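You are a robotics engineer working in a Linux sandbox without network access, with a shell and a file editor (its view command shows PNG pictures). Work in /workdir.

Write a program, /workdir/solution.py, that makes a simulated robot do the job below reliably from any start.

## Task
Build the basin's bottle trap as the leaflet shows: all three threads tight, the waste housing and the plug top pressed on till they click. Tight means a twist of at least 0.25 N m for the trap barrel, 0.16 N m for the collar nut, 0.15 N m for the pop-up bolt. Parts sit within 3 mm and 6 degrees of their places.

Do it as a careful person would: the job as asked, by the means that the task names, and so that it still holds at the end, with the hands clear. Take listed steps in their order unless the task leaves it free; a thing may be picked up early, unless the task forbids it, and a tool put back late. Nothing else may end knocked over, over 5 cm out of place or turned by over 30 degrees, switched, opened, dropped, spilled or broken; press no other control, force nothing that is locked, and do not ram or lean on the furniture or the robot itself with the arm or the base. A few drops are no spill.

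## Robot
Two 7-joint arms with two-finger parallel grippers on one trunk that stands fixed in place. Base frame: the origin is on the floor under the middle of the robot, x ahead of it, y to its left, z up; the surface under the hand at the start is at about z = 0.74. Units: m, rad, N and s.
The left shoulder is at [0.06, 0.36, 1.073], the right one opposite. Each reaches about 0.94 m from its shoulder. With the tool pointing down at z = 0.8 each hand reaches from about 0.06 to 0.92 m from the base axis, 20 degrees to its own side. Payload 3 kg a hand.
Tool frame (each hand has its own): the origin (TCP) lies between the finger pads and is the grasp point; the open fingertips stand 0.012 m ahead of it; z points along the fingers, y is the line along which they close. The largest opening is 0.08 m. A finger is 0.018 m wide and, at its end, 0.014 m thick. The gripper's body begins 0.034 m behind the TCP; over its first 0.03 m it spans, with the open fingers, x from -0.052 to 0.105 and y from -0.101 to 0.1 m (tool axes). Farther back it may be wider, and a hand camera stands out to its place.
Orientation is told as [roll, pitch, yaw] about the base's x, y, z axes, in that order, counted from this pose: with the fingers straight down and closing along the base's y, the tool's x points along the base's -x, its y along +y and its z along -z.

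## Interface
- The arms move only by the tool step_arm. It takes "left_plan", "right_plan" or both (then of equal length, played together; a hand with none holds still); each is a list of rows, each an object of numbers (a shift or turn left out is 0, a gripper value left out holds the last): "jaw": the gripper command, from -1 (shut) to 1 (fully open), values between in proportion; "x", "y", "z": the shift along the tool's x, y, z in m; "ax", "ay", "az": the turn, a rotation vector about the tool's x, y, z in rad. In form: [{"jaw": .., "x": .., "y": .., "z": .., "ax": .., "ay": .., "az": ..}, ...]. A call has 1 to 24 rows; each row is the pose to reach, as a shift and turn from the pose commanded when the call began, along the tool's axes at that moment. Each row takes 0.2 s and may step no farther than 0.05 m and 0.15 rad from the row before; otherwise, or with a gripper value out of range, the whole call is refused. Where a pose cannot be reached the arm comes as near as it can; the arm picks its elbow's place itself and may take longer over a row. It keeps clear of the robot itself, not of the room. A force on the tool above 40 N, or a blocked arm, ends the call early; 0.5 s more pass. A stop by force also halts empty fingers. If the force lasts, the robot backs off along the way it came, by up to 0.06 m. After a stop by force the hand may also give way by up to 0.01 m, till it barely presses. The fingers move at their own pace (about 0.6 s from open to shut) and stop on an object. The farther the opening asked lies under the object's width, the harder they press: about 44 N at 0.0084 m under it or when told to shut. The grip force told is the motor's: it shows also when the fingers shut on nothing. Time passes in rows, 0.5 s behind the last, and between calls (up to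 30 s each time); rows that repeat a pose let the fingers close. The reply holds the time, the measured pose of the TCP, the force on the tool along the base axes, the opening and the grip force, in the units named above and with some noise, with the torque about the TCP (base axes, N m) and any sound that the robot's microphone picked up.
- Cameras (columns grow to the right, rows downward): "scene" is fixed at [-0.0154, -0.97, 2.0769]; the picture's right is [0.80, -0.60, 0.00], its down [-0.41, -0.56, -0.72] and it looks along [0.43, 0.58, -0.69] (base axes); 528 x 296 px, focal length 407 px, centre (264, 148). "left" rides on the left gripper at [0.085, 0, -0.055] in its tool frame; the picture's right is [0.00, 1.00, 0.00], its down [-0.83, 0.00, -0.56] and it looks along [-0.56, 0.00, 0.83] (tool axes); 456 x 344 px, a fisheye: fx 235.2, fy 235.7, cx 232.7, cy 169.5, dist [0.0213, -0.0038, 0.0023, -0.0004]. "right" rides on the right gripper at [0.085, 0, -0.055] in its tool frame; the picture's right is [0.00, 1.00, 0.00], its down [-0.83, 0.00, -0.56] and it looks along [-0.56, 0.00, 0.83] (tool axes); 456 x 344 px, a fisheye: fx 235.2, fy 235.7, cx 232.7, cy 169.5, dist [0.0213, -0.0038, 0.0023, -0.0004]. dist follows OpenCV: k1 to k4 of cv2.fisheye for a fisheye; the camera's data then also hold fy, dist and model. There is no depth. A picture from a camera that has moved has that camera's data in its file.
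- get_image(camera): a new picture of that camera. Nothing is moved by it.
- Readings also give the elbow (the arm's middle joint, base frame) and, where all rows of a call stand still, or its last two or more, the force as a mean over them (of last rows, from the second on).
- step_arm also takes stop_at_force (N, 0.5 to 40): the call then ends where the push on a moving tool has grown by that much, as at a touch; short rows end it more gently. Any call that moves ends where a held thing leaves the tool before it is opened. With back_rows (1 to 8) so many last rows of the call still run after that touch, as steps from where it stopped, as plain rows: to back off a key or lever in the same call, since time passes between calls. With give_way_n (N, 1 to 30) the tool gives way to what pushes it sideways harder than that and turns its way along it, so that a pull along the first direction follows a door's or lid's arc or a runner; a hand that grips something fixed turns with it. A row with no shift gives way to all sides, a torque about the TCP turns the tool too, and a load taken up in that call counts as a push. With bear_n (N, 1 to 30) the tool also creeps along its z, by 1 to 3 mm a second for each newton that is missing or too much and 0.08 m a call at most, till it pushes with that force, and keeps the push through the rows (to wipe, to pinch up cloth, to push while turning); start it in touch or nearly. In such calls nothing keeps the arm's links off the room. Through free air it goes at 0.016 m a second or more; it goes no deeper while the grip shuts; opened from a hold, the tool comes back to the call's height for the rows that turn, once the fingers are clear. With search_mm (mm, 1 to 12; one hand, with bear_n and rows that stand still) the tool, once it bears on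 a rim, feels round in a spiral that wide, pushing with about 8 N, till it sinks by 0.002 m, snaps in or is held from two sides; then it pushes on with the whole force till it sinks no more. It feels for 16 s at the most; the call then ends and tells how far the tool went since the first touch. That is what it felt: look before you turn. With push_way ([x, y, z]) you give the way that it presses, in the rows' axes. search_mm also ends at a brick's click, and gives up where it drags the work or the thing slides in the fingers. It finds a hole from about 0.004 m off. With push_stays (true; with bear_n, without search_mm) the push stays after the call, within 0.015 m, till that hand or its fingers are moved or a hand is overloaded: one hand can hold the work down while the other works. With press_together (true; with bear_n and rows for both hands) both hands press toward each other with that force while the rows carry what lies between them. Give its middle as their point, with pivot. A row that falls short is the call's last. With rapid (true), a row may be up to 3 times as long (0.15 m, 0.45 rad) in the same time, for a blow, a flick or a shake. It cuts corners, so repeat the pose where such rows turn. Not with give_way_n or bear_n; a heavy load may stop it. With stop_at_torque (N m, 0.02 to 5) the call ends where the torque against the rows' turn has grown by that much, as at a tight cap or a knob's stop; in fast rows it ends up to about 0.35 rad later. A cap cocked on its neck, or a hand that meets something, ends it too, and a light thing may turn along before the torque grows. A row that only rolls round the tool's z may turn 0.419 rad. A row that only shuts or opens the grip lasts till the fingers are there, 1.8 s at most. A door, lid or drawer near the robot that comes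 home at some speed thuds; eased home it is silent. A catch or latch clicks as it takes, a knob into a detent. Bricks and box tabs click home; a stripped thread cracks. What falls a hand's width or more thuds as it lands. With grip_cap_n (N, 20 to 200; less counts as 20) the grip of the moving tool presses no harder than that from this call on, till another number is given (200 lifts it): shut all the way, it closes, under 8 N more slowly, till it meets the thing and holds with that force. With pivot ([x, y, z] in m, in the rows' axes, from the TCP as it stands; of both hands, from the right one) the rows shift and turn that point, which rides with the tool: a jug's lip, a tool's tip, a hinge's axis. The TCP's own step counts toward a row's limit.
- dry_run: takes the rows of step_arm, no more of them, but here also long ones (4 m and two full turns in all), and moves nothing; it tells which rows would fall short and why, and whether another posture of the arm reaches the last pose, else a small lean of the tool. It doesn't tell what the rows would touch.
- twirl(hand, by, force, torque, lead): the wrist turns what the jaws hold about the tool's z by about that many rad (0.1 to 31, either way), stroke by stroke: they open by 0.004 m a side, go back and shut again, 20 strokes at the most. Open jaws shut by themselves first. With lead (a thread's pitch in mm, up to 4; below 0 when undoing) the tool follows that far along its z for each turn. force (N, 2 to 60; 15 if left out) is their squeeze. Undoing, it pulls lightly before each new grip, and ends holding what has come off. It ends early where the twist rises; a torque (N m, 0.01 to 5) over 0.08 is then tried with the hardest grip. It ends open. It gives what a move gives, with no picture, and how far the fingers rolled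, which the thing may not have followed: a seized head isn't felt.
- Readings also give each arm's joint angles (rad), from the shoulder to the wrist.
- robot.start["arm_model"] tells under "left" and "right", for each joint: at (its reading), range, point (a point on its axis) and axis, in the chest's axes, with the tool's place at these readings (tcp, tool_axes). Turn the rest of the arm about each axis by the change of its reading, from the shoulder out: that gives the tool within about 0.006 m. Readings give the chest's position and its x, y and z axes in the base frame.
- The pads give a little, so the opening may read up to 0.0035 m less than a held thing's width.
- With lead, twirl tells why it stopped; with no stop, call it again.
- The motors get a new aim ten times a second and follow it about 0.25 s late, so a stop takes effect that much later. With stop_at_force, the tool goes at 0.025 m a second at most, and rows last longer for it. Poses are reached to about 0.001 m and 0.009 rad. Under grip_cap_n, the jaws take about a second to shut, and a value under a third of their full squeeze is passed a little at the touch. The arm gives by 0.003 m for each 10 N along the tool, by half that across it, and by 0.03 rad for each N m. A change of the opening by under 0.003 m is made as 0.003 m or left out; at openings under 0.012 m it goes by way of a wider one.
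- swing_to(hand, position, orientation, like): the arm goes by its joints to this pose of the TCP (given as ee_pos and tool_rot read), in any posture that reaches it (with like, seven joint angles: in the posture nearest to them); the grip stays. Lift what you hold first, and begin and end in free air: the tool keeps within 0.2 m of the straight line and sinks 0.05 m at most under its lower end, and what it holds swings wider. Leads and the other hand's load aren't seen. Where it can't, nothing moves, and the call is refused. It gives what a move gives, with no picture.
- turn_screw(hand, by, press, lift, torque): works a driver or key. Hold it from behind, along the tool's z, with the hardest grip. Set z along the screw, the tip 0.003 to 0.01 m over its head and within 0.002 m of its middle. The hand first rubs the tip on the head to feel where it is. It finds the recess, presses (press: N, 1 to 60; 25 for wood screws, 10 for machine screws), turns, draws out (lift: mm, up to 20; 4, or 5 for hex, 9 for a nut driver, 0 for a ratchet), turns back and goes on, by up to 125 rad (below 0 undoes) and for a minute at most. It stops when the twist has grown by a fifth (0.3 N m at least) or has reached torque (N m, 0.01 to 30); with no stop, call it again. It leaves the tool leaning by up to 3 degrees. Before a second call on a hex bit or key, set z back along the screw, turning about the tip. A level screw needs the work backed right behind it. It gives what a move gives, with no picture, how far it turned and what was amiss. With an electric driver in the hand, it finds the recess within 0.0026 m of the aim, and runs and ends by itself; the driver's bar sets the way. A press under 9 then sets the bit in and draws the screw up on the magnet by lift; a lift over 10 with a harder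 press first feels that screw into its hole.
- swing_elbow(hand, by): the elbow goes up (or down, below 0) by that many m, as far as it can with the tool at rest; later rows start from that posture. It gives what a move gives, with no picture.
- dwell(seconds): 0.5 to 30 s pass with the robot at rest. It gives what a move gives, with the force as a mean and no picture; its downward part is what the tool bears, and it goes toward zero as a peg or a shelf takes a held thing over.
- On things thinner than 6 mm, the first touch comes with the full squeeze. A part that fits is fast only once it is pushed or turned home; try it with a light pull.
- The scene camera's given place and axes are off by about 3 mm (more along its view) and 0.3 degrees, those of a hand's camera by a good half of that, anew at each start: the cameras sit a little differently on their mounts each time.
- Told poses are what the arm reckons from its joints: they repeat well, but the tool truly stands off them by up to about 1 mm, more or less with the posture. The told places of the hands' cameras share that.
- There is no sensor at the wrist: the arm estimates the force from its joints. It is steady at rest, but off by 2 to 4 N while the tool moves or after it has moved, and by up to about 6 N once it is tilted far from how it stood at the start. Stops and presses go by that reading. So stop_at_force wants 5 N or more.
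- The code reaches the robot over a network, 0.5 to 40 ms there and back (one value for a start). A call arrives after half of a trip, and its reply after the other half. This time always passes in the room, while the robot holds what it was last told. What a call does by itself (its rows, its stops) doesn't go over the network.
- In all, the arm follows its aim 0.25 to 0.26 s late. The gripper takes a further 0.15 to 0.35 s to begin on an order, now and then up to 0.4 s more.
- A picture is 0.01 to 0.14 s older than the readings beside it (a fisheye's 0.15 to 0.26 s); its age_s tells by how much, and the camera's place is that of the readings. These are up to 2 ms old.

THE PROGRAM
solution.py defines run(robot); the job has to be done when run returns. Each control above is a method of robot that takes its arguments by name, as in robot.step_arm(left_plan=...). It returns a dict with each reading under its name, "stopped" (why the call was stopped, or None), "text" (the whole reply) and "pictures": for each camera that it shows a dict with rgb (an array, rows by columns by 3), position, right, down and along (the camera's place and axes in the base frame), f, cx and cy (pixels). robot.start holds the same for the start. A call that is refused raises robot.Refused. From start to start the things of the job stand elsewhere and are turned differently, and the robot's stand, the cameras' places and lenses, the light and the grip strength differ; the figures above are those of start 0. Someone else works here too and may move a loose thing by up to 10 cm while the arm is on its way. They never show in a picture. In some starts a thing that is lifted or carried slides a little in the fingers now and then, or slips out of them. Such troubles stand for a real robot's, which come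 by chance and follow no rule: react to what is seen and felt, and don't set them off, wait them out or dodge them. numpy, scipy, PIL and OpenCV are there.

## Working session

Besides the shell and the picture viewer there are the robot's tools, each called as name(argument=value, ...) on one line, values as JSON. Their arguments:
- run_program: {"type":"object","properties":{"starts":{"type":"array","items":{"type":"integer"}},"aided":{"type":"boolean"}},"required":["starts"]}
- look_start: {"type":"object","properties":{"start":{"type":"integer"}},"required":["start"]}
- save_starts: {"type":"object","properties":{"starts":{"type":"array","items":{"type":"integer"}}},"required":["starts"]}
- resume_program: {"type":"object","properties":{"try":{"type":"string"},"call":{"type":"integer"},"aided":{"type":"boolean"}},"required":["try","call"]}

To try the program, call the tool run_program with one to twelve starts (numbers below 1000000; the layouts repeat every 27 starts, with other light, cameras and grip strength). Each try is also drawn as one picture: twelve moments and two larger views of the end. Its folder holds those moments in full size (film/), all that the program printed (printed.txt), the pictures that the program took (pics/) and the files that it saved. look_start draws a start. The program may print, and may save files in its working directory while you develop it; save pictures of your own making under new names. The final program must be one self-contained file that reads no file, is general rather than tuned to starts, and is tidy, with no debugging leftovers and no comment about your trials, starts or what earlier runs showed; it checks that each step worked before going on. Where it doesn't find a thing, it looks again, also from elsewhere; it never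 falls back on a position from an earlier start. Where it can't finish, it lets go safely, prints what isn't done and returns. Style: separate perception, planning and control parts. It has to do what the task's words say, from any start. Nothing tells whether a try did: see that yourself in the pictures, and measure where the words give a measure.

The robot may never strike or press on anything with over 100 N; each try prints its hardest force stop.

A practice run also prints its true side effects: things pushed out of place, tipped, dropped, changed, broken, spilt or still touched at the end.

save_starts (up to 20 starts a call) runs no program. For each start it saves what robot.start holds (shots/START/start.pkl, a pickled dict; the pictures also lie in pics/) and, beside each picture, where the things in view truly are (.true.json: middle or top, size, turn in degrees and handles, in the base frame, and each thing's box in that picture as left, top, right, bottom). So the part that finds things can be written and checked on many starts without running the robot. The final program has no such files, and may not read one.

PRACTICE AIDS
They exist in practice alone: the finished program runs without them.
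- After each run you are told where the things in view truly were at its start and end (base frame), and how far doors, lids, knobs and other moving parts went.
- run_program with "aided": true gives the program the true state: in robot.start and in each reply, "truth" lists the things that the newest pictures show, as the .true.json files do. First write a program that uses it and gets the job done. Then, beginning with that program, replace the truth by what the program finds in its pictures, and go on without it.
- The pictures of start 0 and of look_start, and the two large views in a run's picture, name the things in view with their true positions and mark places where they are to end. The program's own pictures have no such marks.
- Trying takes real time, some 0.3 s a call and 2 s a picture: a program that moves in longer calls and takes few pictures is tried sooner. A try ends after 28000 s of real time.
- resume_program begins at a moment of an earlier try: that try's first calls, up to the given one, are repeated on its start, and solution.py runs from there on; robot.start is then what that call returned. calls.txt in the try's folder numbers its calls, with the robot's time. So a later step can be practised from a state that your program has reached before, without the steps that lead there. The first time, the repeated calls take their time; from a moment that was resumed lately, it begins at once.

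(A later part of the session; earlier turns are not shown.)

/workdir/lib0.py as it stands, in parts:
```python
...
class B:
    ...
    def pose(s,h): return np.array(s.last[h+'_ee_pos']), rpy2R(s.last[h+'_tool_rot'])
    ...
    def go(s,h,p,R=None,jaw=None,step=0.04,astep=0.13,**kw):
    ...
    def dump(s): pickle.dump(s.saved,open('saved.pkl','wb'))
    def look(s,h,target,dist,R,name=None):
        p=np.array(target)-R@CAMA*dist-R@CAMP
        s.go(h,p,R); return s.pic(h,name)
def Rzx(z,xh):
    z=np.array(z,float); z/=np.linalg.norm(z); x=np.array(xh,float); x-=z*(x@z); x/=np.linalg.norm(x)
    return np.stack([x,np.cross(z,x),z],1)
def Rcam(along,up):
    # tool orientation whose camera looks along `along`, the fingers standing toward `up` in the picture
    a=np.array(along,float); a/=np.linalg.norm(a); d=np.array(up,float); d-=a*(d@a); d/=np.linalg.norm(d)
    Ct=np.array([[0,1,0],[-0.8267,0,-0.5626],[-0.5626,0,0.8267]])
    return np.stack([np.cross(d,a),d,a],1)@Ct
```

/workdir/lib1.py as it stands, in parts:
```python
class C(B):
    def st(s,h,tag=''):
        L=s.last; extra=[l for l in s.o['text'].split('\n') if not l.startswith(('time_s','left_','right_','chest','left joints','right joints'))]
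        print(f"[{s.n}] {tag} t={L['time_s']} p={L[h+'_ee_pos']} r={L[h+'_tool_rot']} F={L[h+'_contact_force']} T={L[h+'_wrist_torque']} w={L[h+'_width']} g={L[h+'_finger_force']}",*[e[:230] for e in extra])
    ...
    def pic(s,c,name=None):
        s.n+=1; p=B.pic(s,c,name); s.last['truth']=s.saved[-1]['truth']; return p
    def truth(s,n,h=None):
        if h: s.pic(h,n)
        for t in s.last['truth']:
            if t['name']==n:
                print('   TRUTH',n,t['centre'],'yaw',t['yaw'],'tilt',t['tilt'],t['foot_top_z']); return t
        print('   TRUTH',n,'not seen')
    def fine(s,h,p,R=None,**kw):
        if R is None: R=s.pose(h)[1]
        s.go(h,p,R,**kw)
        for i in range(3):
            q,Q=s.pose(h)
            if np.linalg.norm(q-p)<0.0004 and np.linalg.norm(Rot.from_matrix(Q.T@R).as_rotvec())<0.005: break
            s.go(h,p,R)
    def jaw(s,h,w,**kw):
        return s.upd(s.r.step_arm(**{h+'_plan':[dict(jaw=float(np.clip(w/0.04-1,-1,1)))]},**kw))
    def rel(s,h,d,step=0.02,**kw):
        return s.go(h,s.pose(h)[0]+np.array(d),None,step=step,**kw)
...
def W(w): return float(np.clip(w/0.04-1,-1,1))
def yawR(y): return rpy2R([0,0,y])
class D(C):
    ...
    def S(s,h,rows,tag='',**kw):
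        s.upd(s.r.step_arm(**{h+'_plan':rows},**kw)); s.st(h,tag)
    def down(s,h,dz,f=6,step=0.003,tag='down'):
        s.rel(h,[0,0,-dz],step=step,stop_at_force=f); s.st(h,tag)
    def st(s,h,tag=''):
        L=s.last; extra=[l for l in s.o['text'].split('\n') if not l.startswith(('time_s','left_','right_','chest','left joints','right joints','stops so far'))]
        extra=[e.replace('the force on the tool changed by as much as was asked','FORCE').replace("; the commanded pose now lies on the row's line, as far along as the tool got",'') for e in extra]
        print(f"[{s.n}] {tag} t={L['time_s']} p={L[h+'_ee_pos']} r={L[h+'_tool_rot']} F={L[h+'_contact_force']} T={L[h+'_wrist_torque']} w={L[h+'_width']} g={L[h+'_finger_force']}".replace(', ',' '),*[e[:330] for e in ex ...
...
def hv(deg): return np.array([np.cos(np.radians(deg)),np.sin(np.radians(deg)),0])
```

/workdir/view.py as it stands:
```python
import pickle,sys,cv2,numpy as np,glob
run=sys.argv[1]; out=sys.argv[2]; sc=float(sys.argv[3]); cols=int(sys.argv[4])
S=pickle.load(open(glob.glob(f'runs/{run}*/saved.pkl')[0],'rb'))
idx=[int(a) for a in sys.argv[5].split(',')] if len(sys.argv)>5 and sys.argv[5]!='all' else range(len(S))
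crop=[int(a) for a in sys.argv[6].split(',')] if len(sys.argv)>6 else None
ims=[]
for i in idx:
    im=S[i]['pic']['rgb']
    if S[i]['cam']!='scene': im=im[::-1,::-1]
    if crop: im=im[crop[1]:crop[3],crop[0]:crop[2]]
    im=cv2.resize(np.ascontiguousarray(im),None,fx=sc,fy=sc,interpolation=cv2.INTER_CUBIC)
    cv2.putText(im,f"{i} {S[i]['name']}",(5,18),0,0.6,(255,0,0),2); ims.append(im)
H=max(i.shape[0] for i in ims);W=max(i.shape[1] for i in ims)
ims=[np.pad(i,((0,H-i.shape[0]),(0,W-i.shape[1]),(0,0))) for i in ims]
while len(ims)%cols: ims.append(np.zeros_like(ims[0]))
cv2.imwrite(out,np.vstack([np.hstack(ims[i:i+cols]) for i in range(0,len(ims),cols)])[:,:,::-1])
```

resume_program(try="016_start7", call=200, aided=true)

```text
start 7: the program ran to its end; ended at 249 s after 24 calls; force stops 0; side effects: none; picture: runs/019_start7/film.png
truly, at the start (base frame, m): hair sieve middle [0.637, 0.0, 0.777], turned -66.0 degrees; base seal middle [0.672, 0.155, 0.759], turned -90.0 degrees; dip tube middle [0.774, 0.129, 0.797], turned -51.0 degrees; tube washer middle [0.743, 0.36, 0.751], turned 114.0 degrees; waste gasket middle [0.672, -0.205, 0.76], turned -90.0 degrees; strainer flange middle [0.789, -0.172, 0.757], turned 176.0 degrees; trap barrel middle [0.62, 0.368, 0.77], turned 153.0 degrees; collar nut middle [0.639, -0.113, 0.758], turned 26.0 degrees; waste housing middle [0.775, -0.067, 0.769], turned 81.0 degrees; pop-up bolt middle [0.706, -0.317, 0.759], turned 85.0 degrees; plug top middle [0.81, -0.326, 0.758], turned -170.0 degrees; trap base middle [0.74, 0.02, 0.776], turned -90.0 degrees; grey draining board middle [0.74, 0.02, 0.755], turned -90.0 degrees
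truly, at the end (base frame, m): base seal middle [0.74, 0.019, 0.792], turned -104.0 degrees; dip tube middle [0.74, 0.02, 0.859], turned -52.0 degrees; tube washer middle [0.74, 0.02, 0.87], turned 111.0 degrees; waste gasket middle [0.672, -0.205, 0.76], turned -90.0 degrees; strainer flange middle [0.789, -0.172, 0.757], turned 176.0 degrees; trap barrel middle [0.745, 0.037, 0.831], turned 75.0 degrees; collar nut middle [0.639, -0.113, 0.758], turned 26.0 degrees; waste housing middle [0.775, -0.067, 0.769], turned 81.0 degrees; pop-up bolt middle [0.705, -0.312, 0.759], turned 96.0 degrees; plug top middle [0.81, -0.326, 0.758], turned -170.0 degrees; trap base middle [0.74, 0.02, 0.776], turned -97.0 degrees; grey draining board middle [0.74, 0.02, 0.755], turned -90.0 degrees; bottle trap leaflet middle [1.018, -0.089, 0.873], turned -95.0 degrees
[8] grip t=234.2 p=[0.7437 0.3769 0.764] r=[-0.001 -0.002 0.003] F=[-0.5 -0.1 -0.7] T=[0.1 0.06 0.07] w=0.0048 g=17.2
   TRUTH tube washer [0.744, 0.36, 0.753] yaw 115.0 tilt 3 [0.748, 0.757]
[10]  t=235.5 p=[0.7435 0.3767 0.7834] r=[-0.001 -0.002 0.003] F=[0.5 0.1 -0.7] T=[0.13 0.11 -0.01] w=0.0048 g=16.6
   TRUTH tube washer [0.743, 0.36, 0.772] yaw 115.0 tilt 3 [0.767, 0.777]
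[17]  t=243.5 p=[0.7396 0.0369 0.9277] r=[0.002 0.0 -0.003] F=[0.4 1.1 0.0] T=[-0.08 0.3 0.11] w=0.0048 g=16.8
   TRUTH tube washer [0.74, 0.021, 0.916] yaw 114.0 tilt 3 [0.911, 0.921]
   TRUTH dip tube [0.74, 0.02, 0.859] yaw -51.0 tilt 0 [0.81, 0.908]
[19] down t=245.7 p=[0.7399 0.0367 0.9203] r=[0.002 0.0 -0.003] F=[0.5 1.0 0.5] T=[-0.09 0.21 0.1] w=0.0048 g=16.5 stopped in row 6 (left hand): FORCE
   TRUTH tube washer [0.74, 0.02, 0.909] yaw 114.0 tilt 3 [0.904, 0.913]
   TRUTH tube washer [0.74, 0.02, 0.87] yaw 111.0 tilt 0 [0.867, 0.874]
   TRUTH tube washer [0.74, 0.02, 0.87] yaw 111.0 tilt 0 [0.867, 0.874]
```

```bash
cd /workdir; python view.py 019 tmp/a.png 2 3 all 130,40,326,220
```

```text
(no output)
```

View /workdir/tmp/a.png

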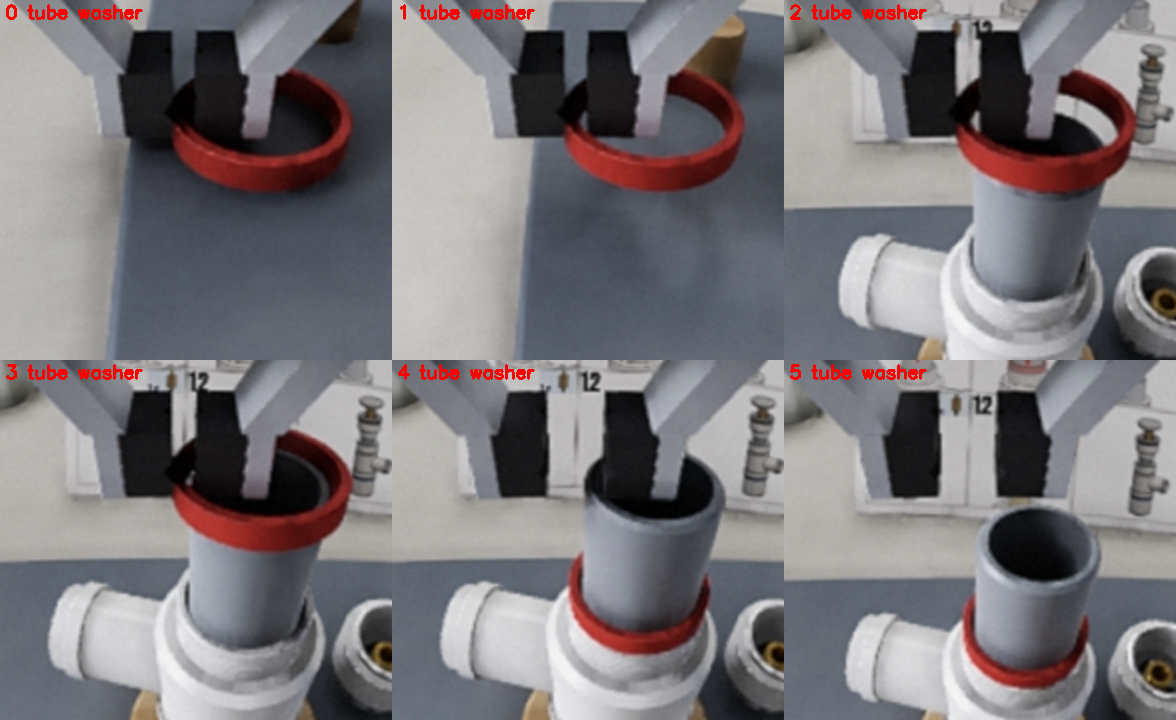

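```bash
cd /workdir; cat > e13.py <<'E'
import time
def run(robot):
    b=D(robot); h='right'; g='left'
    B0=np.array([0.74,0.02,0])
    b.rel(g,[0,0,0.05]); b.go(g,[0.58,0.33,1.03],yawR(0),jaw=1.0)
    c=np.array([0.639,-0.113,0.770]); b.go(h,c+Z*0.15,yawR(0),jaw=W(0.065)); b.truth('collar nut',h); b.go(h,c+Z*0.02); b.fine(h,c,yawR(0),step=0.005)
    b.jaw(h,0,grip_cap_n=200); b.st(h,'grip'); b.rel(h,[0,0,0.19]); b.go(h,[0.7,-0.03,0.96],yawR(2.0)); b.go(h,B0+Z*0.96,yawR(3.8)); b.fine(h,B0+Z*0.935,yawR(3.8),step=0.01); b.truth('collar nut',h)
    b.down(h,0.07,8,0.004); b.truth('collar nut',h)
    for j in range(4):
        for i in range(3):
            b.S(h,[dict(az=0.4*k) for k in (0,1,2,3,4)],'turn',bear_n=10); b.truth('collar nut',h); b.truth('trap barrel')
        F=b.last[h+'_contact_force'][2]; z=b.pose(h)[0][2]
        b.S(h,[dict(z=-F*0.0005)]*2,'unload')
        b.jaw(h,0.06)
        b.S(h,[dict(az=-0.4*k) for k in range(1,13)],'back')
        b.fine(h,B0+Z*(z+0.000),yawR(3.8)); b.jaw(h,0)
    b.dump()
E
cat lib0.py lib1.py e13.py > solution.py
```

```text
(no output)
```

resume_program(try="019_start7", call=224, aided=true)

```text
start 7: the program ran to its end; ended at 342 s after 76 calls; force stops 0; side effects: bt nut is still touched; picture: runs/020_start7/film.png
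truly, at the start (base frame, m): hair sieve middle [0.637, 0.0, 0.777], turned -66.0 degrees; base seal middle [0.672, 0.155, 0.759], turned -90.0 degrees; dip tube middle [0.774, 0.129, 0.797], turned -51.0 degrees; tube washer middle [0.743, 0.36, 0.751], turned 114.0 degrees; waste gasket middle [0.672, -0.205, 0.76], turned -90.0 degrees; strainer flange middle [0.789, -0.172, 0.757], turned 176.0 degrees; trap barrel middle [0.62, 0.368, 0.77], turned 153.0 degrees; collar nut middle [0.639, -0.113, 0.758], turned 26.0 degrees; waste housing middle [0.775, -0.067, 0.769], turned 81.0 degrees; pop-up bolt middle [0.706, -0.317, 0.759], turned 85.0 degrees; plug top middle [0.81, -0.326, 0.758], turned -170.0 degrees; trap base middle [0.74, 0.02, 0.776], turned -90.0 degrees; grey draining board middle [0.74, 0.02, 0.755], turned -90.0 degrees
truly, at the end (base frame, m): base seal middle [0.74, 0.02, 0.793], turned -122.0 degrees; dip tube middle [0.74, 0.02, 0.859], turned -72.0 degrees; tube washer middle [0.74, 0.02, 0.871], turned 90.0 degrees; waste gasket middle [0.672, -0.205, 0.76], turned -90.0 degrees; strainer flange middle [0.789, -0.172, 0.757], turned 176.0 degrees; trap barrel middle [0.75, 0.034, 0.831], turned 55.0 degrees; collar nut middle [0.74, 0.02, 0.868], turned -136.0 degrees; waste housing middle [0.775, -0.067, 0.769], turned 81.0 degrees; pop-up bolt middle [0.705, -0.311, 0.759], turned 96.0 degrees; plug top middle [0.81, -0.326, 0.758], turned -170.0 degrees; trap base middle [0.74, 0.02, 0.776], turned -116.0 degrees; grey draining board middle [0.74, 0.02, 0.755], turned -90.0 degrees; bottle trap leaflet middle [1.018, -0.089, 0.873], turned -95.0 degrees
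3.0 -1.0 9.3] T=[0.07 -0.1 -0.17] w=0.0493 g=28.7
   TRUTH collar nut [0.74, 0.02, 0.87] yaw 54.0 tilt 0 [0.86, 0.881]
   TRUTH trap barrel [0.745, 0.037, 0.831] yaw 73.0 tilt 0 [0.795, 0.867]
[41] unload t=302.5 p=[0.7403 0.02 0.8819] r=[0.0 -0.003 -1.005] F=[-1.2 0.1 3.0] T=[0.1 -0.24 -0.17] w=0.0493 g=28.7
[43] back t=306.3 p=[0.7402 0.0202 0.8794] r=[0.004 -0.002 -2.482] F=[-1.7 0.3 -0.2] T=[0.07 -0.09 -0.06] w=0.0603 g=0.0
[49] turn t=312.6 p=[0.7404 0.0199 0.8818] r=[0.002 0.002 2.203] F=[-4.7 -0.4 8.3] T=[0.03 -0.1 0.06] w=0.0491 g=29.2
   TRUTH collar nut [0.741, 0.019, 0.87] yaw -37.0 tilt 0 [0.859, 0.881]
   TRUTH trap barrel [0.746, 0.036, 0.831] yaw 73.0 tilt 0 [0.795, 0.867]
[51] turn t=314.5 p=[0.7414 0.0205 0.8812] r=[0.002 -0.003 0.598] F=[-1.6 0.0 9.2] T=[0.3 -0.12 -0.09] w=0.0491 g=28.8
   TRUTH collar nut [0.74, 0.02, 0.869] yaw -129.0 tilt 0 [0.859, 0.88]
   TRUTH trap barrel [0.746, 0.037, 0.831] yaw 73.0 tilt 0 [0.795, 0.867]
[53] turn t=316.3 p=[0.7413 0.0195 0.8806] r=[0.002 0.0 -1.0] F=[-2.9 -0.1 9.3] T=[-0.08 -0.14 -0.14] w=0.0491 g=28.7
   TRUTH collar nut [0.741, 0.02, 0.869] yaw 139.0 tilt 0 [0.858, 0.879]
   TRUTH trap barrel [0.746, 0.037, 0.831] yaw 72.0 tilt 0 [0.795, 0.867]
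[55] unload t=317.2 p=[0.7412 0.0195 0.8807] r=[0.002 0.002 -1.0] F=[-1.6 1.1 2.9] T=[-0.03 -0.27 -0.14] w=0.0491 g=29.5
[57] back t=321.7 p=[0.7404 0.0196 0.8779] r=[0.0 0.002 -2.476] F=[-3.0 0.7 0.7] T=[0.15 -0.33 -0.18] w=0.0601 g=0.0
[63] turn t=327.9 p=[0.7402 0.0206 0.8801] r=[0.005 0.003 2.199] F=[-3.1 0.6 8.5] T=[-0.16 0.09 -0.13] w=0.0486 g=29.3
   TRUTH collar nut [0.741, 0.02, 0.868] yaw 47.0 tilt 0 [0.858, 0.879]
   TRUTH trap barrel [0.746, 0.036, 0.831] yaw 72.0 tilt 0 [0.795, 0.867]
[65] turn t=329.7 p=[0.7407 0.0204 0.8797] r=[0.0 -0.005 0.604] F=[-2.5 0.2 9.0] T=[0.16 0.06 -0.18] w=0.0486 g=28.5
   TRUTH collar nut [0.74, 0.02, 0.868] yaw -44.0 tilt 0 [0.857, 0.879]
   TRUTH trap barrel [0.746, 0.036, 0.831] yaw 71.0 tilt 0 [0.795, 0.867]
[67] turn t=331.6 p=[0.7404 0.0193 0.8791] r=[0.005 -0.003 -0.995] F=[-4.2 -1.3 8.6] T=[-0.15 -0.09 -0.03] w=0.0486 g=29.2
   TRUTH collar nut [0.74, 0.02, 0.867] yaw -136.0 tilt 0 [0.857, 0.878]
   TRUTH trap barrel [0.75, 0.034, 0.831] yaw 55.0 tilt 0 [0.795, 0.867]
[69] unload t=332.5 p=[0.74 0.0196 0.8792] r=[0.007 -0.007 -1.0] F=[-1.9 -1.8 3.1] T=[0.0 -0.23 -0.12] w=0.0486 g=28.8
[71] back t=336.9 p=[0.74 0.0203 0.8765] r=[0.009 0.005 -2.475] F=[-1.7 -1.1 -1.7] T=[0.17 -0.15 -0.17] w=0.0596 g=0.1
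```

```bash
cd /workdir; head -28 runs/020_start7/printed.txt
```

```text
   TRUTH collar nut [0.639, -0.113, 0.758] yaw 26.0 tilt 0 [0.748, 0.769]
[10] grip t=262.8 p=[0.639 -0.1131 0.7702] r=[0.003 -0.004 -0.005] F=[-2.1 0.3 0.7] T=[0.16 -0.2 -0.18] w=0.0493 g=28.8
   TRUTH collar nut [0.74, 0.02, 0.924] yaw -116.0 tilt 1 [0.913, 0.935]
[19] down t=281.0 p=[0.7403 0.0195 0.8855] r=[0.0 0.002 -2.482] F=[-1.3 -0.2 0.4] T=[0.12 -0.36 -0.14] w=0.0493 g=28.7 stopped in row 16 (right hand): FORCE
   TRUTH collar nut [0.741, 0.02, 0.874] yaw -116.0 tilt 0 [0.863, 0.884]
[21] turn t=282.8 p=[0.7391 0.0202 0.8845] r=[0.0 0.004 2.203] F=[-2.3 -0.2 9.7] T=[0.06 -0.17 -0.08] w=0.0493 g=29.2
   TRUTH collar nut [0.74, 0.02, 0.873] yaw 152.0 tilt 0 [0.862, 0.883]
   TRUTH trap barrel [0.744, 0.037, 0.831] yaw 74.0 tilt 0 [0.795, 0.867]
[23] turn t=284.6 p=[0.7401 0.0204 0.8842] r=[0.0 -0.005 0.6] F=[-1.3 1.4 9.7] T=[0.09 0.07 -0.08] w=0.0493 g=29.0
   TRUTH collar nut [0.74, 0.02, 0.872] yaw 61.0 tilt 0 [0.862, 0.883]
   TRUTH trap barrel [0.745, 0.037, 0.831] yaw 74.0 tilt 0 [0.795, 0.867]
[25] turn t=286.5 p=[0.7404 0.0199 0.8837] r=[0.003 0.0 -0.998] F=[-4.7 -1.5 9.4] T=[-0.02 -0.02 -0.17] w=0.0493 g=29.2
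   TRUTH collar nut [0.74, 0.02, 0.872] yaw -31.0 tilt 0 [0.861, 0.882]
   TRUTH trap barrel [0.745, 0.037, 0.831] yaw 74.0 tilt 0 [0.795, 0.867]
[27] unload t=287.4 p=[0.7402 0.0199 0.8837] r=[0.005 0.0 -0.998] F=[-2.6 -0.3 2.0] T=[0.08 -0.19 -0.16] w=0.0493 g=29.0
[29] back t=291.4 p=[0.7393 0.019 0.8821] r=[0.002 0.0 -2.479] F=[-1.1 1.0 -0.5] T=[-0.05 -0.03 0.0] w=0.0603 g=0.1
[35] turn t=297.9 p=[0.7402 0.0203 0.8829] r=[-0.004 0.005 2.199] F=[-1.6 -1.0 9.5] T=[0.03 0.22 -0.05] w=0.0493 g=28.5
   TRUTH collar nut [0.74, 0.02, 0.871] yaw -122.0 tilt 0 [0.861, 0.882]
   TRUTH trap barrel [0.745, 0.037, 0.831] yaw 73.0 tilt 0 [0.795, 0.867]
[37] turn t=299.8 p=[0.7408 0.0205 0.8825] r=[-0.003 -0.006 0.6] F=[-3.4 -1.1 10.3] T=[0.08 -0.25 -0.23] w=0.0493 g=29.1
   TRUTH collar nut [0.741, 0.021, 0.871] yaw 146.0 tilt 0 [0.86, 0.881]
   TRUTH trap barrel [0.745, 0.037, 0.831] yaw 73.0 tilt 0 [0.795, 0.867]
[39] turn t=301.6 p=[0.7406 0.02 0.882] r=[0.0 -0.003 -1.005] F=[-3.0 -1.0 9.3] T=[0.07 -0.1 -0.17] w=0.0493 g=28.7
   TRUTH collar nut [0.74, 0.02, 0.87] yaw 54.0 tilt 0 [0.86, 0.881]
   TRUTH trap barrel [0.745, 0.037, 0.831] yaw 73.0 tilt 0 [0.795, 0.867]
[41] unload t=302.5 p=[0.7403 0.02 0.8819] r=[0.0 -0.003 -1.005] F=[-1.2 0.1 3.0] T=[0.1 -0.24 -0.17] w=0.0493 g=28.7
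[43] back t=306.3 p=[0.7402 0.0202 0.8794] r=[0.004 -0.002 -2.482] F=[-1.7 0.3 -0.2] T=[0.07 -0.09 -0.06] w=0.0603 g=0.0
[49] turn t=312.6 p=[0.7404 0.0199 0.8818] r=[0.002 0.002 2.203] F=[-4.7 -0.4 8.3] T=[0.03 -0.1 0.06] w=0.0491 g=29.2
```

```bash
cd /workdir; cat > e14.py <<'E'
import time
def run(robot):
    b=D(robot); h='right'; g='left'
    B0=np.array([0.74,0.02,0])
    b.S(h,[dict(az=0.4*k) for k in range(1,14)],'spin'); t=b.truth('trap barrel',h)
    b.jaw(h,0.06); b.S(h,[dict(az=-0.4*k) for k in range(1,10)],'back'); b.fine(h,B0+Z*0.879,yawR(2.2)); b.jaw(h,0)
    o=hv(t['yaw']); gam=np.radians(10); R=Rzx(-o*np.cos(gam)-Z*np.sin(gam),Z); p=B0+Z*0.833+o*0.058
    b.go(g,[0.62,0.3,1.0],yawR(1.4),jaw=W(0.06)); b.st(g,'pre')
    b.go(g,p-R[:,2]*0.08+Z*0.03,R); b.st(g,'side'); b.truth('trap barrel',g)
    b.go(g,p-R[:,2]*0.04,R); b.go(g,p,R,step=0.01,stop_at_force=8); b.st(g,'in')
    b.jaw(g,0,grip_cap_n=200); b.S(g,[dict()]*3,'grip'); b.st(h,'top'); b.truth('trap barrel',g); b.truth('collar nut')
    for i in range(6):
        b.S(h,[dict(az=0.03)]*3,'turn'); b.st(g,'   side')
    b.truth('trap barrel',g); b.truth('collar nut'); b.pic('scene','both')
    b.S(h,[dict(az=-0.1)]*3,'relax')
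    b.jaw(g,0.06); b.jaw(h,0.06); b.go(g,p-R[:,2]*0.08+Z*0.03,R); b.go(g,[0.62,0.3,1.0],yawR(1.4))
    b.rel(h,[0,0,0.07])
    c=np.array([0.775,-0.067,0.778]); b.go(h,c+Z*0.18,yawR(1.57),jaw=W(0.072)); b.go(h,c+Z*0.04); b.truth('waste housing',h); b.st(h,'above housing')
    b.dump()
E
cat lib0.py lib1.py e14.py > solution.py
```

```text
(no output)
```

resume_program(try="020_start7", call=300, aided=true)

```text
start 7: the program ran to its end; ended at 385 s after 34 calls; force stops 0; side effects: none; picture: runs/021_start7/film.png
truly, at the start (base frame, m): hair sieve middle [0.637, 0.0, 0.777], turned -66.0 degrees; base seal middle [0.672, 0.155, 0.759], turned -90.0 degrees; dip tube middle [0.774, 0.129, 0.797], turned -51.0 degrees; tube washer middle [0.743, 0.36, 0.751], turned 114.0 degrees; waste gasket middle [0.672, -0.205, 0.76], turned -90.0 degrees; strainer flange middle [0.789, -0.172, 0.757], turned 176.0 degrees; trap barrel middle [0.62, 0.368, 0.77], turned 153.0 degrees; collar nut middle [0.639, -0.113, 0.758], turned 26.0 degrees; waste housing middle [0.775, -0.067, 0.769], turned 81.0 degrees; pop-up bolt middle [0.706, -0.317, 0.759], turned 85.0 degrees; plug top middle [0.81, -0.326, 0.758], turned -170.0 degrees; trap base middle [0.74, 0.02, 0.776], turned -90.0 degrees; grey draining board middle [0.74, 0.02, 0.755], turned -90.0 degrees
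truly, at the end (base frame, m): base seal middle [0.741, 0.02, 0.792], turned -60.0 degrees; dip tube middle [0.74, 0.02, 0.859], turned -10.0 degrees; waste gasket middle [0.672, -0.205, 0.76], turned -90.0 degrees; strainer flange middle [0.789, -0.172, 0.757], turned 176.0 degrees; trap barrel middle [0.732, 0.035, 0.831], turned 117.0 degrees; collar nut middle [0.74, 0.02, 0.867], turned -71.0 degrees; waste housing middle [0.775, -0.067, 0.769], turned 81.0 degrees; pop-up bolt middle [0.705, -0.311, 0.759], turned 96.0 degrees; plug top middle [0.81, -0.326, 0.758], turned -170.0 degrees; trap base middle [0.74, 0.02, 0.776], turned -53.0 degrees; grey draining board middle [0.74, 0.02, 0.755], turned -90.0 degrees; bottle trap leaflet middle [1.018, -0.089, 0.873], turned -95.0 degrees
38 -0.01] w=0.0598 g=0.0
   TRUTH trap barrel [0.732, 0.035, 0.831] yaw 117.0 tilt 0 [0.795, 0.867]
[14] in t=362.5 p=[0.7141 0.0723 0.8334] r=[0.005 1.396 2.052] F=[-0.7 -0.5 1.6] T=[0.22 0.42 -0.06] w=0.0598 g=0.1
[16] grip t=365.2 p=[0.7139 0.0722 0.8329] r=[0.011 1.395 2.049] F=[-0.6 -0.7 1.7] T=[0.28 0.42 -0.11] w=0.0315 g=28.9
[16] top t=365.2 p=[0.7394 0.0196 0.8786] r=[0.001 0.007 2.203] F=[-0.9 0.5 -0.9] T=[0.07 -0.14 -0.04] w=0.0493 g=28.8
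   TRUTH trap barrel [0.732, 0.035, 0.831] yaw 116.0 tilt 0 [0.795, 0.867]
   TRUTH collar nut [0.739, 0.02, 0.868] yaw -74.0 tilt 0 [0.857, 0.878]
[18] turn t=366.4 p=[0.7393 0.0196 0.8786] r=[0.002 0.007 2.185] F=[-3.1 0.0 -0.8] T=[0.26 -0.21 0.22] w=0.0493 g=28.3
[18]    side t=366.4 p=[0.7141 0.0723 0.8329] r=[0.012 1.394 2.044] F=[1.2 0.2 1.8] T=[0.3 0.41 -0.37] w=0.0315 g=29.2
[19] turn t=367.5 p=[0.7392 0.0194 0.8786] r=[0.003 0.005 2.159] F=[-3.3 -1.0 0.3] T=[0.22 -0.16 0.44] w=0.0493 g=29.3
[19]    side t=367.5 p=[0.7141 0.0724 0.8329] r=[0.014 1.396 2.04] F=[1.6 1.1 1.8] T=[0.28 0.41 -0.5] w=0.0315 g=28.9
[20] turn t=368.6 p=[0.7391 0.0195 0.8786] r=[0.004 0.006 2.128] F=[-2.3 -0.4 1.2] T=[0.15 -0.16 0.34] w=0.0491 g=28.3
[20]    side t=368.6 p=[0.714 0.0724 0.8329] r=[0.014 1.394 2.042] F=[1.2 0.8 1.8] T=[0.31 0.42 -0.46] w=0.0315 g=29.0
[21] turn t=369.7 p=[0.7391 0.0195 0.8786] r=[0.002 0.005 2.093] F=[-3.4 -0.6 -0.6] T=[0.17 -0.23 0.13] w=0.0491 g=27.9
[21]    side t=369.7 p=[0.7139 0.0723 0.8329] r=[0.016 1.395 2.046] F=[0.3 0.6 1.8] T=[0.31 0.44 -0.41] w=0.0315 g=28.8
[22] turn t=370.8 p=[0.7391 0.0195 0.8786] r=[0.002 0.004 2.066] F=[-2.5 0.8 -0.9] T=[-0.02 -0.09 0.25] w=0.0488 g=27.0
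[22]    side t=370.8 p=[0.7139 0.0723 0.8329] r=[0.016 1.395 2.047] F=[0.4 0.4 1.9] T=[0.32 0.44 -0.39] w=0.0315 g=28.9
[23] turn t=371.9 p=[0.7389 0.0196 0.8786] r=[0.002 0.004 2.037] F=[-2.1 0.1 -0.6] T=[0.13 0.07 0.26] w=0.0486 g=27.3
[23]    side t=371.9 p=[0.714 0.0722 0.833] r=[0.016 1.395 2.046] F=[0.7 0.4 1.7] T=[0.29 0.55 -0.39] w=0.0315 g=29.0
   TRUTH trap barrel [0.732, 0.035, 0.831] yaw 116.0 tilt 0 [0.795, 0.867]
   TRUTH collar nut [0.739, 0.019, 0.868] yaw -75.0 tilt 0 [0.857, 0.878]
[26] relax t=373.0 p=[0.7395 0.0196 0.8786] r=[0.002 0.004 2.113] F=[-0.5 1.1 -0.4] T=[0.21 0.01 -0.44] w=0.0486 g=27.1
   TRUTH waste housing [0.775, -0.067, 0.769] yaw 81.0 tilt 0 [0.748, 0.79]
[34] above housing t=385.1 p=[0.7755 -0.0669 0.8181] r=[0.0 0.0 1.571] F=[-2.5 0.8 1.0] T=[0.22 -0.13 -0.02] w=0.0717 g=0.1
```

```bash
cd /workdir; head -12 runs/021_start7/printed.txt; python view.py 021 tmp/a.png 1.2 3 
```

```text
[1] spin t=344.6 p=[0.7401 0.02 0.8786] r=[0.004 0.002 -1.396] F=[-0.3 0.4 -1.5] T=[0.16 -0.22 -0.15] w=0.0491 g=29.0
   TRUTH trap barrel [0.732, 0.036, 0.831] yaw 117.0 tilt 0 [0.795, 0.867]
[4] back t=348.0 p=[0.7405 0.0202 0.8788] r=[-0.004 -0.002 2.208] F=[-2.4 0.3 -0.2] T=[0.13 -0.22 -0.12] w=0.0601 g=0.1
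[10] pre t=355.6 p=[0.6199 0.2998 1.0003] r=[-0.002 -0.003 1.398] F=[0.0 -0.3 -0.1] T=[0.09 0.18 0.03] w=0.0598 g=0.2
[11] side t=358.9 p=[0.6781 0.1418 0.8769] r=[0.009 1.394 2.049] F=[-1.6 2.2 2.4] T=[0.44 0.38 -0.01] w=0.0598 g=0.0
   TRUTH trap barrel [0.732, 0.035, 0.831] yaw 117.0 tilt 0 [0.795, 0.867]
[14] in t=362.5 p=[0.7141 0.0723 0.8334] r=[0.005 1.396 2.052] F=[-0.7 -0.5 1.6] T=[0.22 0.42 -0.06] w=0.0598 g=0.1
[16] grip t=365.2 p=[0.7139 0.0722 0.8329] r=[0.011 1.395 2.049] F=[-0.6 -0.7 1.7] T=[0.28 0.42 -0.11] w=0.0315 g=28.9
[16] top t=365.2 p=[0.7394 0.0196 0.8786] r=[0.001 0.007 2.203] F=[-0.9 0.5 -0.9] T=[0.07 -0.14 -0.04] w=0.0493 g=28.8
   TRUTH trap barrel [0.732, 0.035, 0.831] yaw 116.0 tilt 0 [0.795, 0.867]
   TRUTH collar nut [0.739, 0.02, 0.868] yaw -74.0 tilt 0 [0.857, 0.878]
[18] turn t=366.4 p=[0.7393 0.0196 0.8786] r=[0.002 0.007 2.185] F=[-3.1 0.0 -0.8] T=[0.26 -0.21 0.22] w=0.0493 g=28.3
```

View /workdir/tmp/a.png

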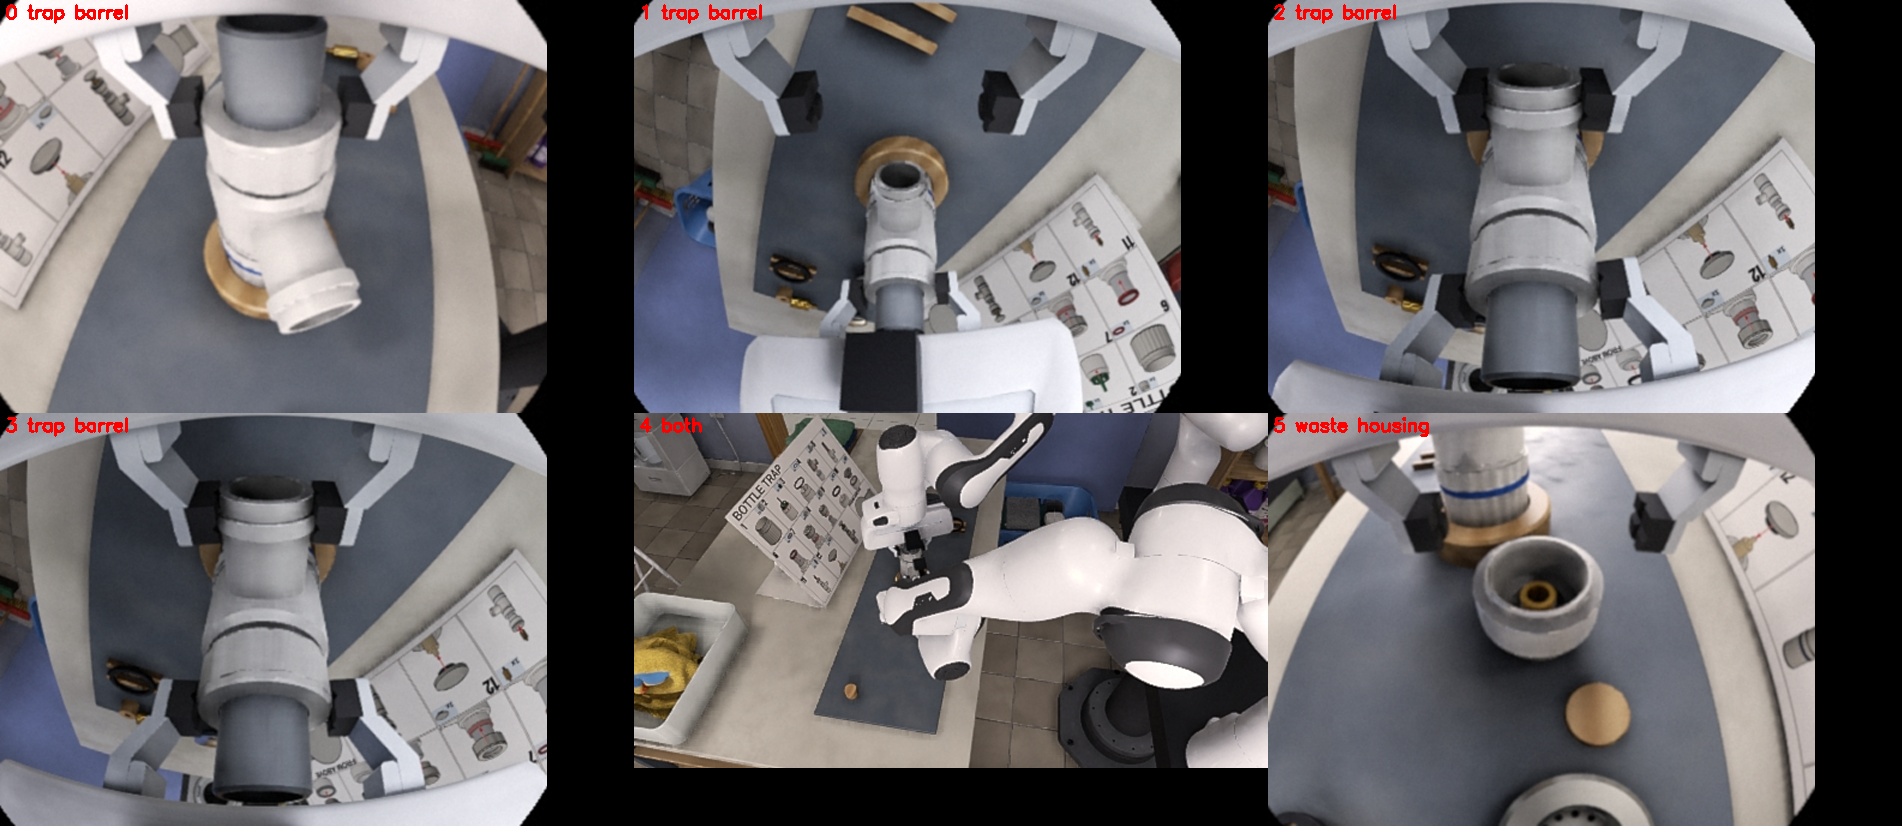

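```bash
cd /workdir; cat > e15.py <<'E'
import time
def run(robot):
    b=D(robot); h='right'; g='left'
    B0=np.array([0.74,0.02,0])
    c=np.array([0.775,-0.067,0.778]); b.fine(h,c,yawR(1.57),step=0.01); b.jaw(h,0); b.st(h,'grip')
    b.rel(h,[0,0,0.19]); b.go(h,B0+Z*0.965,yawR(0.5)); b.fine(h,B0+Z*0.948,yawR(0.5),step=0.01); b.truth('waste housing',h)
    b.down(h,0.03,6,0.002); b.truth('waste housing',h); print(b.o['text'])
    for i in range(12):
        b.S(h,[dict(z=0.001),dict(z=0.002),dict(z=0.002),dict(z=0.002)],'push'); 
        if i%3==2: b.truth('waste housing',h)
        if b.last[h+'_contact_force'][2]>34: break
    b.truth('waste housing',h); b.truth('dip tube')
    b.dump()
E
cat lib0.py lib1.py e15.py > solution.py
```

```text
(no output)
```

resume_program(try="021_start7", call=334, aided=true)

```text
start 7: the program ran to its end; ended at 419 s after 31 calls; force stops 0; side effects: bt waste is still touched; picture: runs/022_start7/film.png
truly, at the start (base frame, m): hair sieve middle [0.637, 0.0, 0.777], turned -66.0 degrees; base seal middle [0.672, 0.155, 0.759], turned -90.0 degrees; dip tube middle [0.774, 0.129, 0.797], turned -51.0 degrees; tube washer middle [0.743, 0.36, 0.751], turned 114.0 degrees; waste gasket middle [0.672, -0.205, 0.76], turned -90.0 degrees; strainer flange middle [0.789, -0.172, 0.757], turned 176.0 degrees; trap barrel middle [0.62, 0.368, 0.77], turned 153.0 degrees; collar nut middle [0.639, -0.113, 0.758], turned 26.0 degrees; waste housing middle [0.775, -0.067, 0.769], turned 81.0 degrees; pop-up bolt middle [0.706, -0.317, 0.759], turned 85.0 degrees; plug top middle [0.81, -0.326, 0.758], turned -170.0 degrees; trap base middle [0.74, 0.02, 0.776], turned -90.0 degrees; grey draining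 board middle [0.74, 0.02, 0.755], turned -90.0 degrees
truly, at the end (base frame, m): base seal middle [0.741, 0.02, 0.792], turned -60.0 degrees; dip tube middle [0.741, 0.02, 0.859], turned -11.0 degrees; waste gasket middle [0.672, -0.205, 0.76], turned -90.0 degrees; strainer flange middle [0.789, -0.172, 0.757], turned 176.0 degrees; trap barrel middle [0.733, 0.036, 0.831], turned 117.0 degrees; collar nut middle [0.741, 0.02, 0.867], turned -71.0 degrees; waste housing middle [0.741, 0.02, 0.913], turned 17.0 degrees; pop-up bolt middle [0.705, -0.311, 0.759], turned 96.0 degrees; plug top middle [0.81, -0.326, 0.758], turned -170.0 degrees; trap base middle [0.741, 0.02, 0.776], turned -53.0 degrees; grey draining board middle [0.74, 0.02, 0.755], turned -90.0 degrees; bottle trap leaflet middle [1.018, -0.089, 0.873], turned -95.0 degrees
ight_tool_rot: [0.0, -0.004, 0.499]
right_contact_force: [-2.4, 0.9, -0.4]
right_wrist_torque: [0.19, -0.15, -0.01]
right_width: 0.0552
right_finger_force: 29.3
right_joint angles: [0.442, 0.941, 0.119, 1.007, -0.101, 1.196, 0.049]
right_elbow: [0.3298, -0.222, 1.1932]
right joints allow a turn about the tool's z of: [2.094, -3.84]
chest position: [-0.0, -0.0002, 1.0731]
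chest axes: [[1.0, 0.0, 0.0001], [0.0, 1.0, 0.0001], [-0.0001, -0.0001, 1.0]]
stopped in row 15 (right hand): the force on the tool changed by as much as was asked; the commanded pose now lies on the row's line, as far along as the tool got
[15] push t=405.1 p=[0.7407 0.0199 0.9227] r=[0.0 -0.004 0.499] F=[-1.6 0.9 3.0] T=[0.04 -0.05 -0.19] w=0.0552 g=29.3
[16] push t=406.4 p=[0.741 0.0201 0.9225] r=[0.0 -0.004 0.499] F=[-2.0 0.8 6.1] T=[-0.02 0.04 -0.15] w=0.0552 g=28.6
[17] push t=407.7 p=[0.7413 0.0204 0.9225] r=[0.0 -0.002 0.499] F=[-2.6 -0.3 9.3] T=[0.07 -0.07 -0.1] w=0.0552 g=28.8
   TRUTH waste housing [0.74, 0.02, 0.914] yaw 19.0 tilt 0 [0.893, 0.935]
[19] push t=409.0 p=[0.7411 0.0204 0.9224] r=[0.0 -0.004 0.499] F=[-2.7 0.3 12.0] T=[0.01 -0.11 -0.15] w=0.0552 g=28.7
[20] push t=410.3 p=[0.7414 0.0201 0.9223] r=[0.002 -0.005 0.499] F=[-3.0 0.6 14.8] T=[0.05 -0.07 -0.15] w=0.0552 g=29.1
[21] push t=411.6 p=[0.7418 0.0203 0.9223] r=[0.001 -0.007 0.499] F=[-3.1 0.3 16.9] T=[0.04 -0.02 -0.17] w=0.0552 g=29.1
   TRUTH waste housing [0.74, 0.02, 0.914] yaw 19.0 tilt 0 [0.893, 0.935]
[23] push t=412.9 p=[0.7417 0.0202 0.9223] r=[0.001 -0.009 0.499] F=[-2.8 0.3 17.7] T=[0.11 -0.11 -0.15] w=0.0552 g=28.9
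[24] push t=414.2 p=[0.7418 0.0202 0.9214] r=[0.001 -0.005 0.499] F=[-3.5 0.2 20.0] T=[-0.09 0.07 -0.19] w=0.0552 g=29.2 heard: snap
[25] push t=415.5 p=[0.7419 0.0206 0.9213] r=[0.0 -0.009 0.499] F=[-2.4 -1.8 23.6] T=[0.11 0.17 -0.08] w=0.0552 g=28.8
   TRUTH waste housing [0.74, 0.02, 0.913] yaw 19.0 tilt 0 [0.892, 0.934]
[27] push t=416.8 p=[0.7422 0.0205 0.9213] r=[0.0 -0.01 0.499] F=[-3.1 -1.1 26.3] T=[0.14 0.17 -0.08] w=0.0552 g=29.8
[28] push t=418.1 p=[0.7425 0.0207 0.9214] r=[0.0 -0.012 0.499] F=[-3.5 -1.3 28.0] T=[0.13 0.17 -0.08] w=0.0552 g=29.0
[29] push t=419.4 p=[0.7427 0.0211 0.9177] r=[0.0 -0.016 0.499] F=[-2.7 -1.1 28.1] T=[0.06 -0.01 -0.09] w=0.055 g=28.6
   TRUTH waste housing [0.741, 0.02, 0.913] yaw 17.0 tilt 0 [0.892, 0.934]
   TRUTH waste housing [0.741, 0.02, 0.913] yaw 17.0 tilt 0 [0.892, 0.934]
   TRUTH dip tube [0.741, 0.02, 0.859] yaw -11.0 tilt 0 [0.81, 0.908]
```

```bash
cd /workdir; cat runs/022_start7/printed.txt
```

```text
[5] grip t=390.9 p=[0.7751 -0.0659 0.7776] r=[0.0 0.0 1.571] F=[-2.4 -0.5 -0.4] T=[0.14 -0.12 -0.16] w=0.0552 g=29.0
   TRUTH waste housing [0.739, 0.019, 0.94] yaw 19.0 tilt 0 [0.919, 0.961]
[13] down t=403.8 p=[0.7412 0.0196 0.9229] r=[0.0 -0.004 0.499] F=[-2.4 0.9 -0.4] T=[0.19 -0.15 -0.01] w=0.0552 g=29.3 stopped in row 15 (right hand): FORCE
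   TRUTH waste housing [0.74, 0.019, 0.914] yaw 19.0 tilt 0 [0.893, 0.935]
time_s: 403.8
left_ee_pos: [0.6196, 0.2988, 1.0007]
left_tool_rot: [0.003, -0.005, 1.407]
left_contact_force: [-0.1, -1.1, 0.8]
left_wrist_torque: [0.05, 0.0, 0.23]
left_width: 0.0594
left_finger_force: 0.1
left_joint angles: [0.089, 0.124, 0.023, 2.101, -0.01, 0.92, 1.525]
left_elbow: [0.1801, 0.3471, 1.3757]
right_ee_pos: [0.7412, 0.0196, 0.9229]
right_tool_rot: [0.0, -0.004, 0.499]
right_contact_force: [-2.4, 0.9, -0.4]
right_wrist_torque: [0.19, -0.15, -0.01]
right_width: 0.0552
right_finger_force: 29.3
right_joint angles: [0.442, 0.941, 0.119, 1.007, -0.101, 1.196, 0.049]
right_elbow: [0.3298, -0.222, 1.1932]
right joints allow a turn about the tool's z of: [2.094, -3.84]
chest position: [-0.0, -0.0002, 1.0731]
chest axes: [[1.0, 0.0, 0.0001], [0.0, 1.0, 0.0001], [-0.0001, -0.0001, 1.0]]
stopped in row 15 (right hand): the force on the tool changed by as much as was asked; the commanded pose now lies on the row's line, as far along as the tool got
[15] push t=405.1 p=[0.7407 0.0199 0.9227] r=[0.0 -0.004 0.499] F=[-1.6 0.9 3.0] T=[0.04 -0.05 -0.19] w=0.0552 g=29.3
[16] push t=406.4 p=[0.741 0.0201 0.9225] r=[0.0 -0.004 0.499] F=[-2.0 0.8 6.1] T=[-0.02 0.04 -0.15] w=0.0552 g=28.6
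[17] push t=407.7 p=[0.7413 0.0204 0.9225] r=[0.0 -0.002 0.499] F=[-2.6 -0.3 9.3] T=[0.07 -0.07 -0.1] w=0.0552 g=28.8
   TRUTH waste housing [0.74, 0.02, 0.914] yaw 19.0 tilt 0 [0.893, 0.935]
[19] push t=409.0 p=[0.7411 0.0204 0.9224] r=[0.0 -0.004 0.499] F=[-2.7 0.3 12.0] T=[0.01 -0.11 -0.15] w=0.0552 g=28.7
[20] push t=410.3 p=[0.7414 0.0201 0.9223] r=[0.002 -0.005 0.499] F=[-3.0 0.6 14.8] T=[0.05 -0.07 -0.15] w=0.0552 g=29.1
[21] push t=411.6 p=[0.7418 0.0203 0.9223] r=[0.001 -0.007 0.499] F=[-3.1 0.3 16.9] T=[0.04 -0.02 -0.17] w=0.0552 g=29.1
   TRUTH waste housing [0.74, 0.02, 0.914] yaw 19.0 tilt 0 [0.893, 0.935]
[23] push t=412.9 p=[0.7417 0.0202 0.9223] r=[0.001 -0.009 0.499] F=[-2.8 0.3 17.7] T=[0.11 -0.11 -0.15] w=0.0552 g=28.9
[24] push t=414.2 p=[0.7418 0.0202 0.9214] r=[0.001 -0.005 0.499] F=[-3.5 0.2 20.0] T=[-0.09 0.07 -0.19] w=0.0552 g=29.2 heard: snap
[25] push t=415.5 p=[0.7419 0.0206 0.9213] r=[0.0 -0.009 0.499] F=[-2.4 -1.8 23.6] T=[0.11 0.17 -0.08] w=0.0552 g=28.8
   TRUTH waste housing [0.74, 0.02, 0.913] yaw 19.0 tilt 0 [0.892, 0.934]
[27] push t=416.8 p=[0.7422 0.0205 0.9213] r=[0.0 -0.01 0.499] F=[-3.1 -1.1 26.3] T=[0.14 0.17 -0.08] w=0.0552 g=29.8
[28] push t=418.1 p=[0.7425 0.0207 0.9214] r=[0.0 -0.012 0.499] F=[-3.5 -1.3 28.0] T=[0.13 0.17 -0.08] w=0.0552 g=29.0
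[29] push t=419.4 p=[0.7427 0.0211 0.9177] r=[0.0 -0.016 0.499] F=[-2.7 -1.1 28.1] T=[0.06 -0.01 -0.09] w=0.055 g=28.6
   TRUTH waste housing [0.741, 0.02, 0.913] yaw 17.0 tilt 0 [0.892, 0.934]
   TRUTH waste housing [0.741, 0.02, 0.913] yaw 17.0 tilt 0 [0.892, 0.934]
   TRUTH dip tube [0.741, 0.02, 0.859] yaw -11.0 tilt 0 [0.81, 0.908]
```

```bash
cd /workdir; cat > e16.py <<'E'
import time
def run(robot):
    b=D(robot); h='right'; g='left'
    B0=np.array([0.7405,0.02,0])
    b.S(h,[dict(z=-0.009),dict(z=-0.017),dict(z=-0.017)],'unload'); b.jaw(h,0.072); b.rel(h,[0,0,0.05]); 
    c=np.array([0.672,-0.205-0.025,0.7715]); b.go(h,[c[0],c[1],0.97],yawR(0)); b.go(h,c+Z*0.02,jaw=W(0.016)); b.truth('waste gasket',h); b.fine(h,c,yawR(0),step=0.004)
    b.jaw(h,0,grip_cap_n=20); b.S(h,[dict()]*2,'grip'); w=b.last[h+'_width']; off=0.029-w/2-0.0003
    b.rel(h,[0,0,0.21]); b.truth('waste gasket',h); p=B0+[0,-off,0]; b.go(h,p+Z*0.97); b.fine(h,p+Z*0.954,yawR(0),step=0.01); b.st(h); b.truth('waste gasket',h); b.truth('waste housing')
    b.down(h,0.012,5,0.002); b.truth('waste gasket',h); b.jaw(h,0.013); b.rel(h,[0,0,0.03]); b.truth('waste gasket',h)
    c=np.array([0.789,-0.172,0.7645]); b.go(h,[c[0],c[1],0.97],yawR(1.57),jaw=W(0.074)); b.go(h,c+Z*0.025); b.truth('strainer flange',h); b.fine(h,c,yawR(1.57),step=0.005)
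    b.jaw(h,0,grip_cap_n=200); b.st(h,'grip'); b.truth('strainer flange',h); b.rel(h,[0,0,0.215]); b.go(h,B0+Z*0.975,yawR(0.5)); b.fine(h,B0+Z*0.96,yawR(0.5),step=0.01); b.truth('strainer flange',h)
    b.down(h,0.03,6,0.002); b.truth('strainer flange',h); b.jaw(h,0.074); b.rel(h,[0,0,0.04]); b.truth('strainer flange',h)
    b.go(h,[0.72,-0.28,0.98],yawR(0)); b.look(h,[0.69,-0.305,0.76],0.13,Rcam([0.2,0,-1],[1,0,0]),'bolt'); b.truth('pop-up bolt')
    b.dump()
E
cat lib0.py lib1.py e16.py > solution.py
```

```text
(no output)
```

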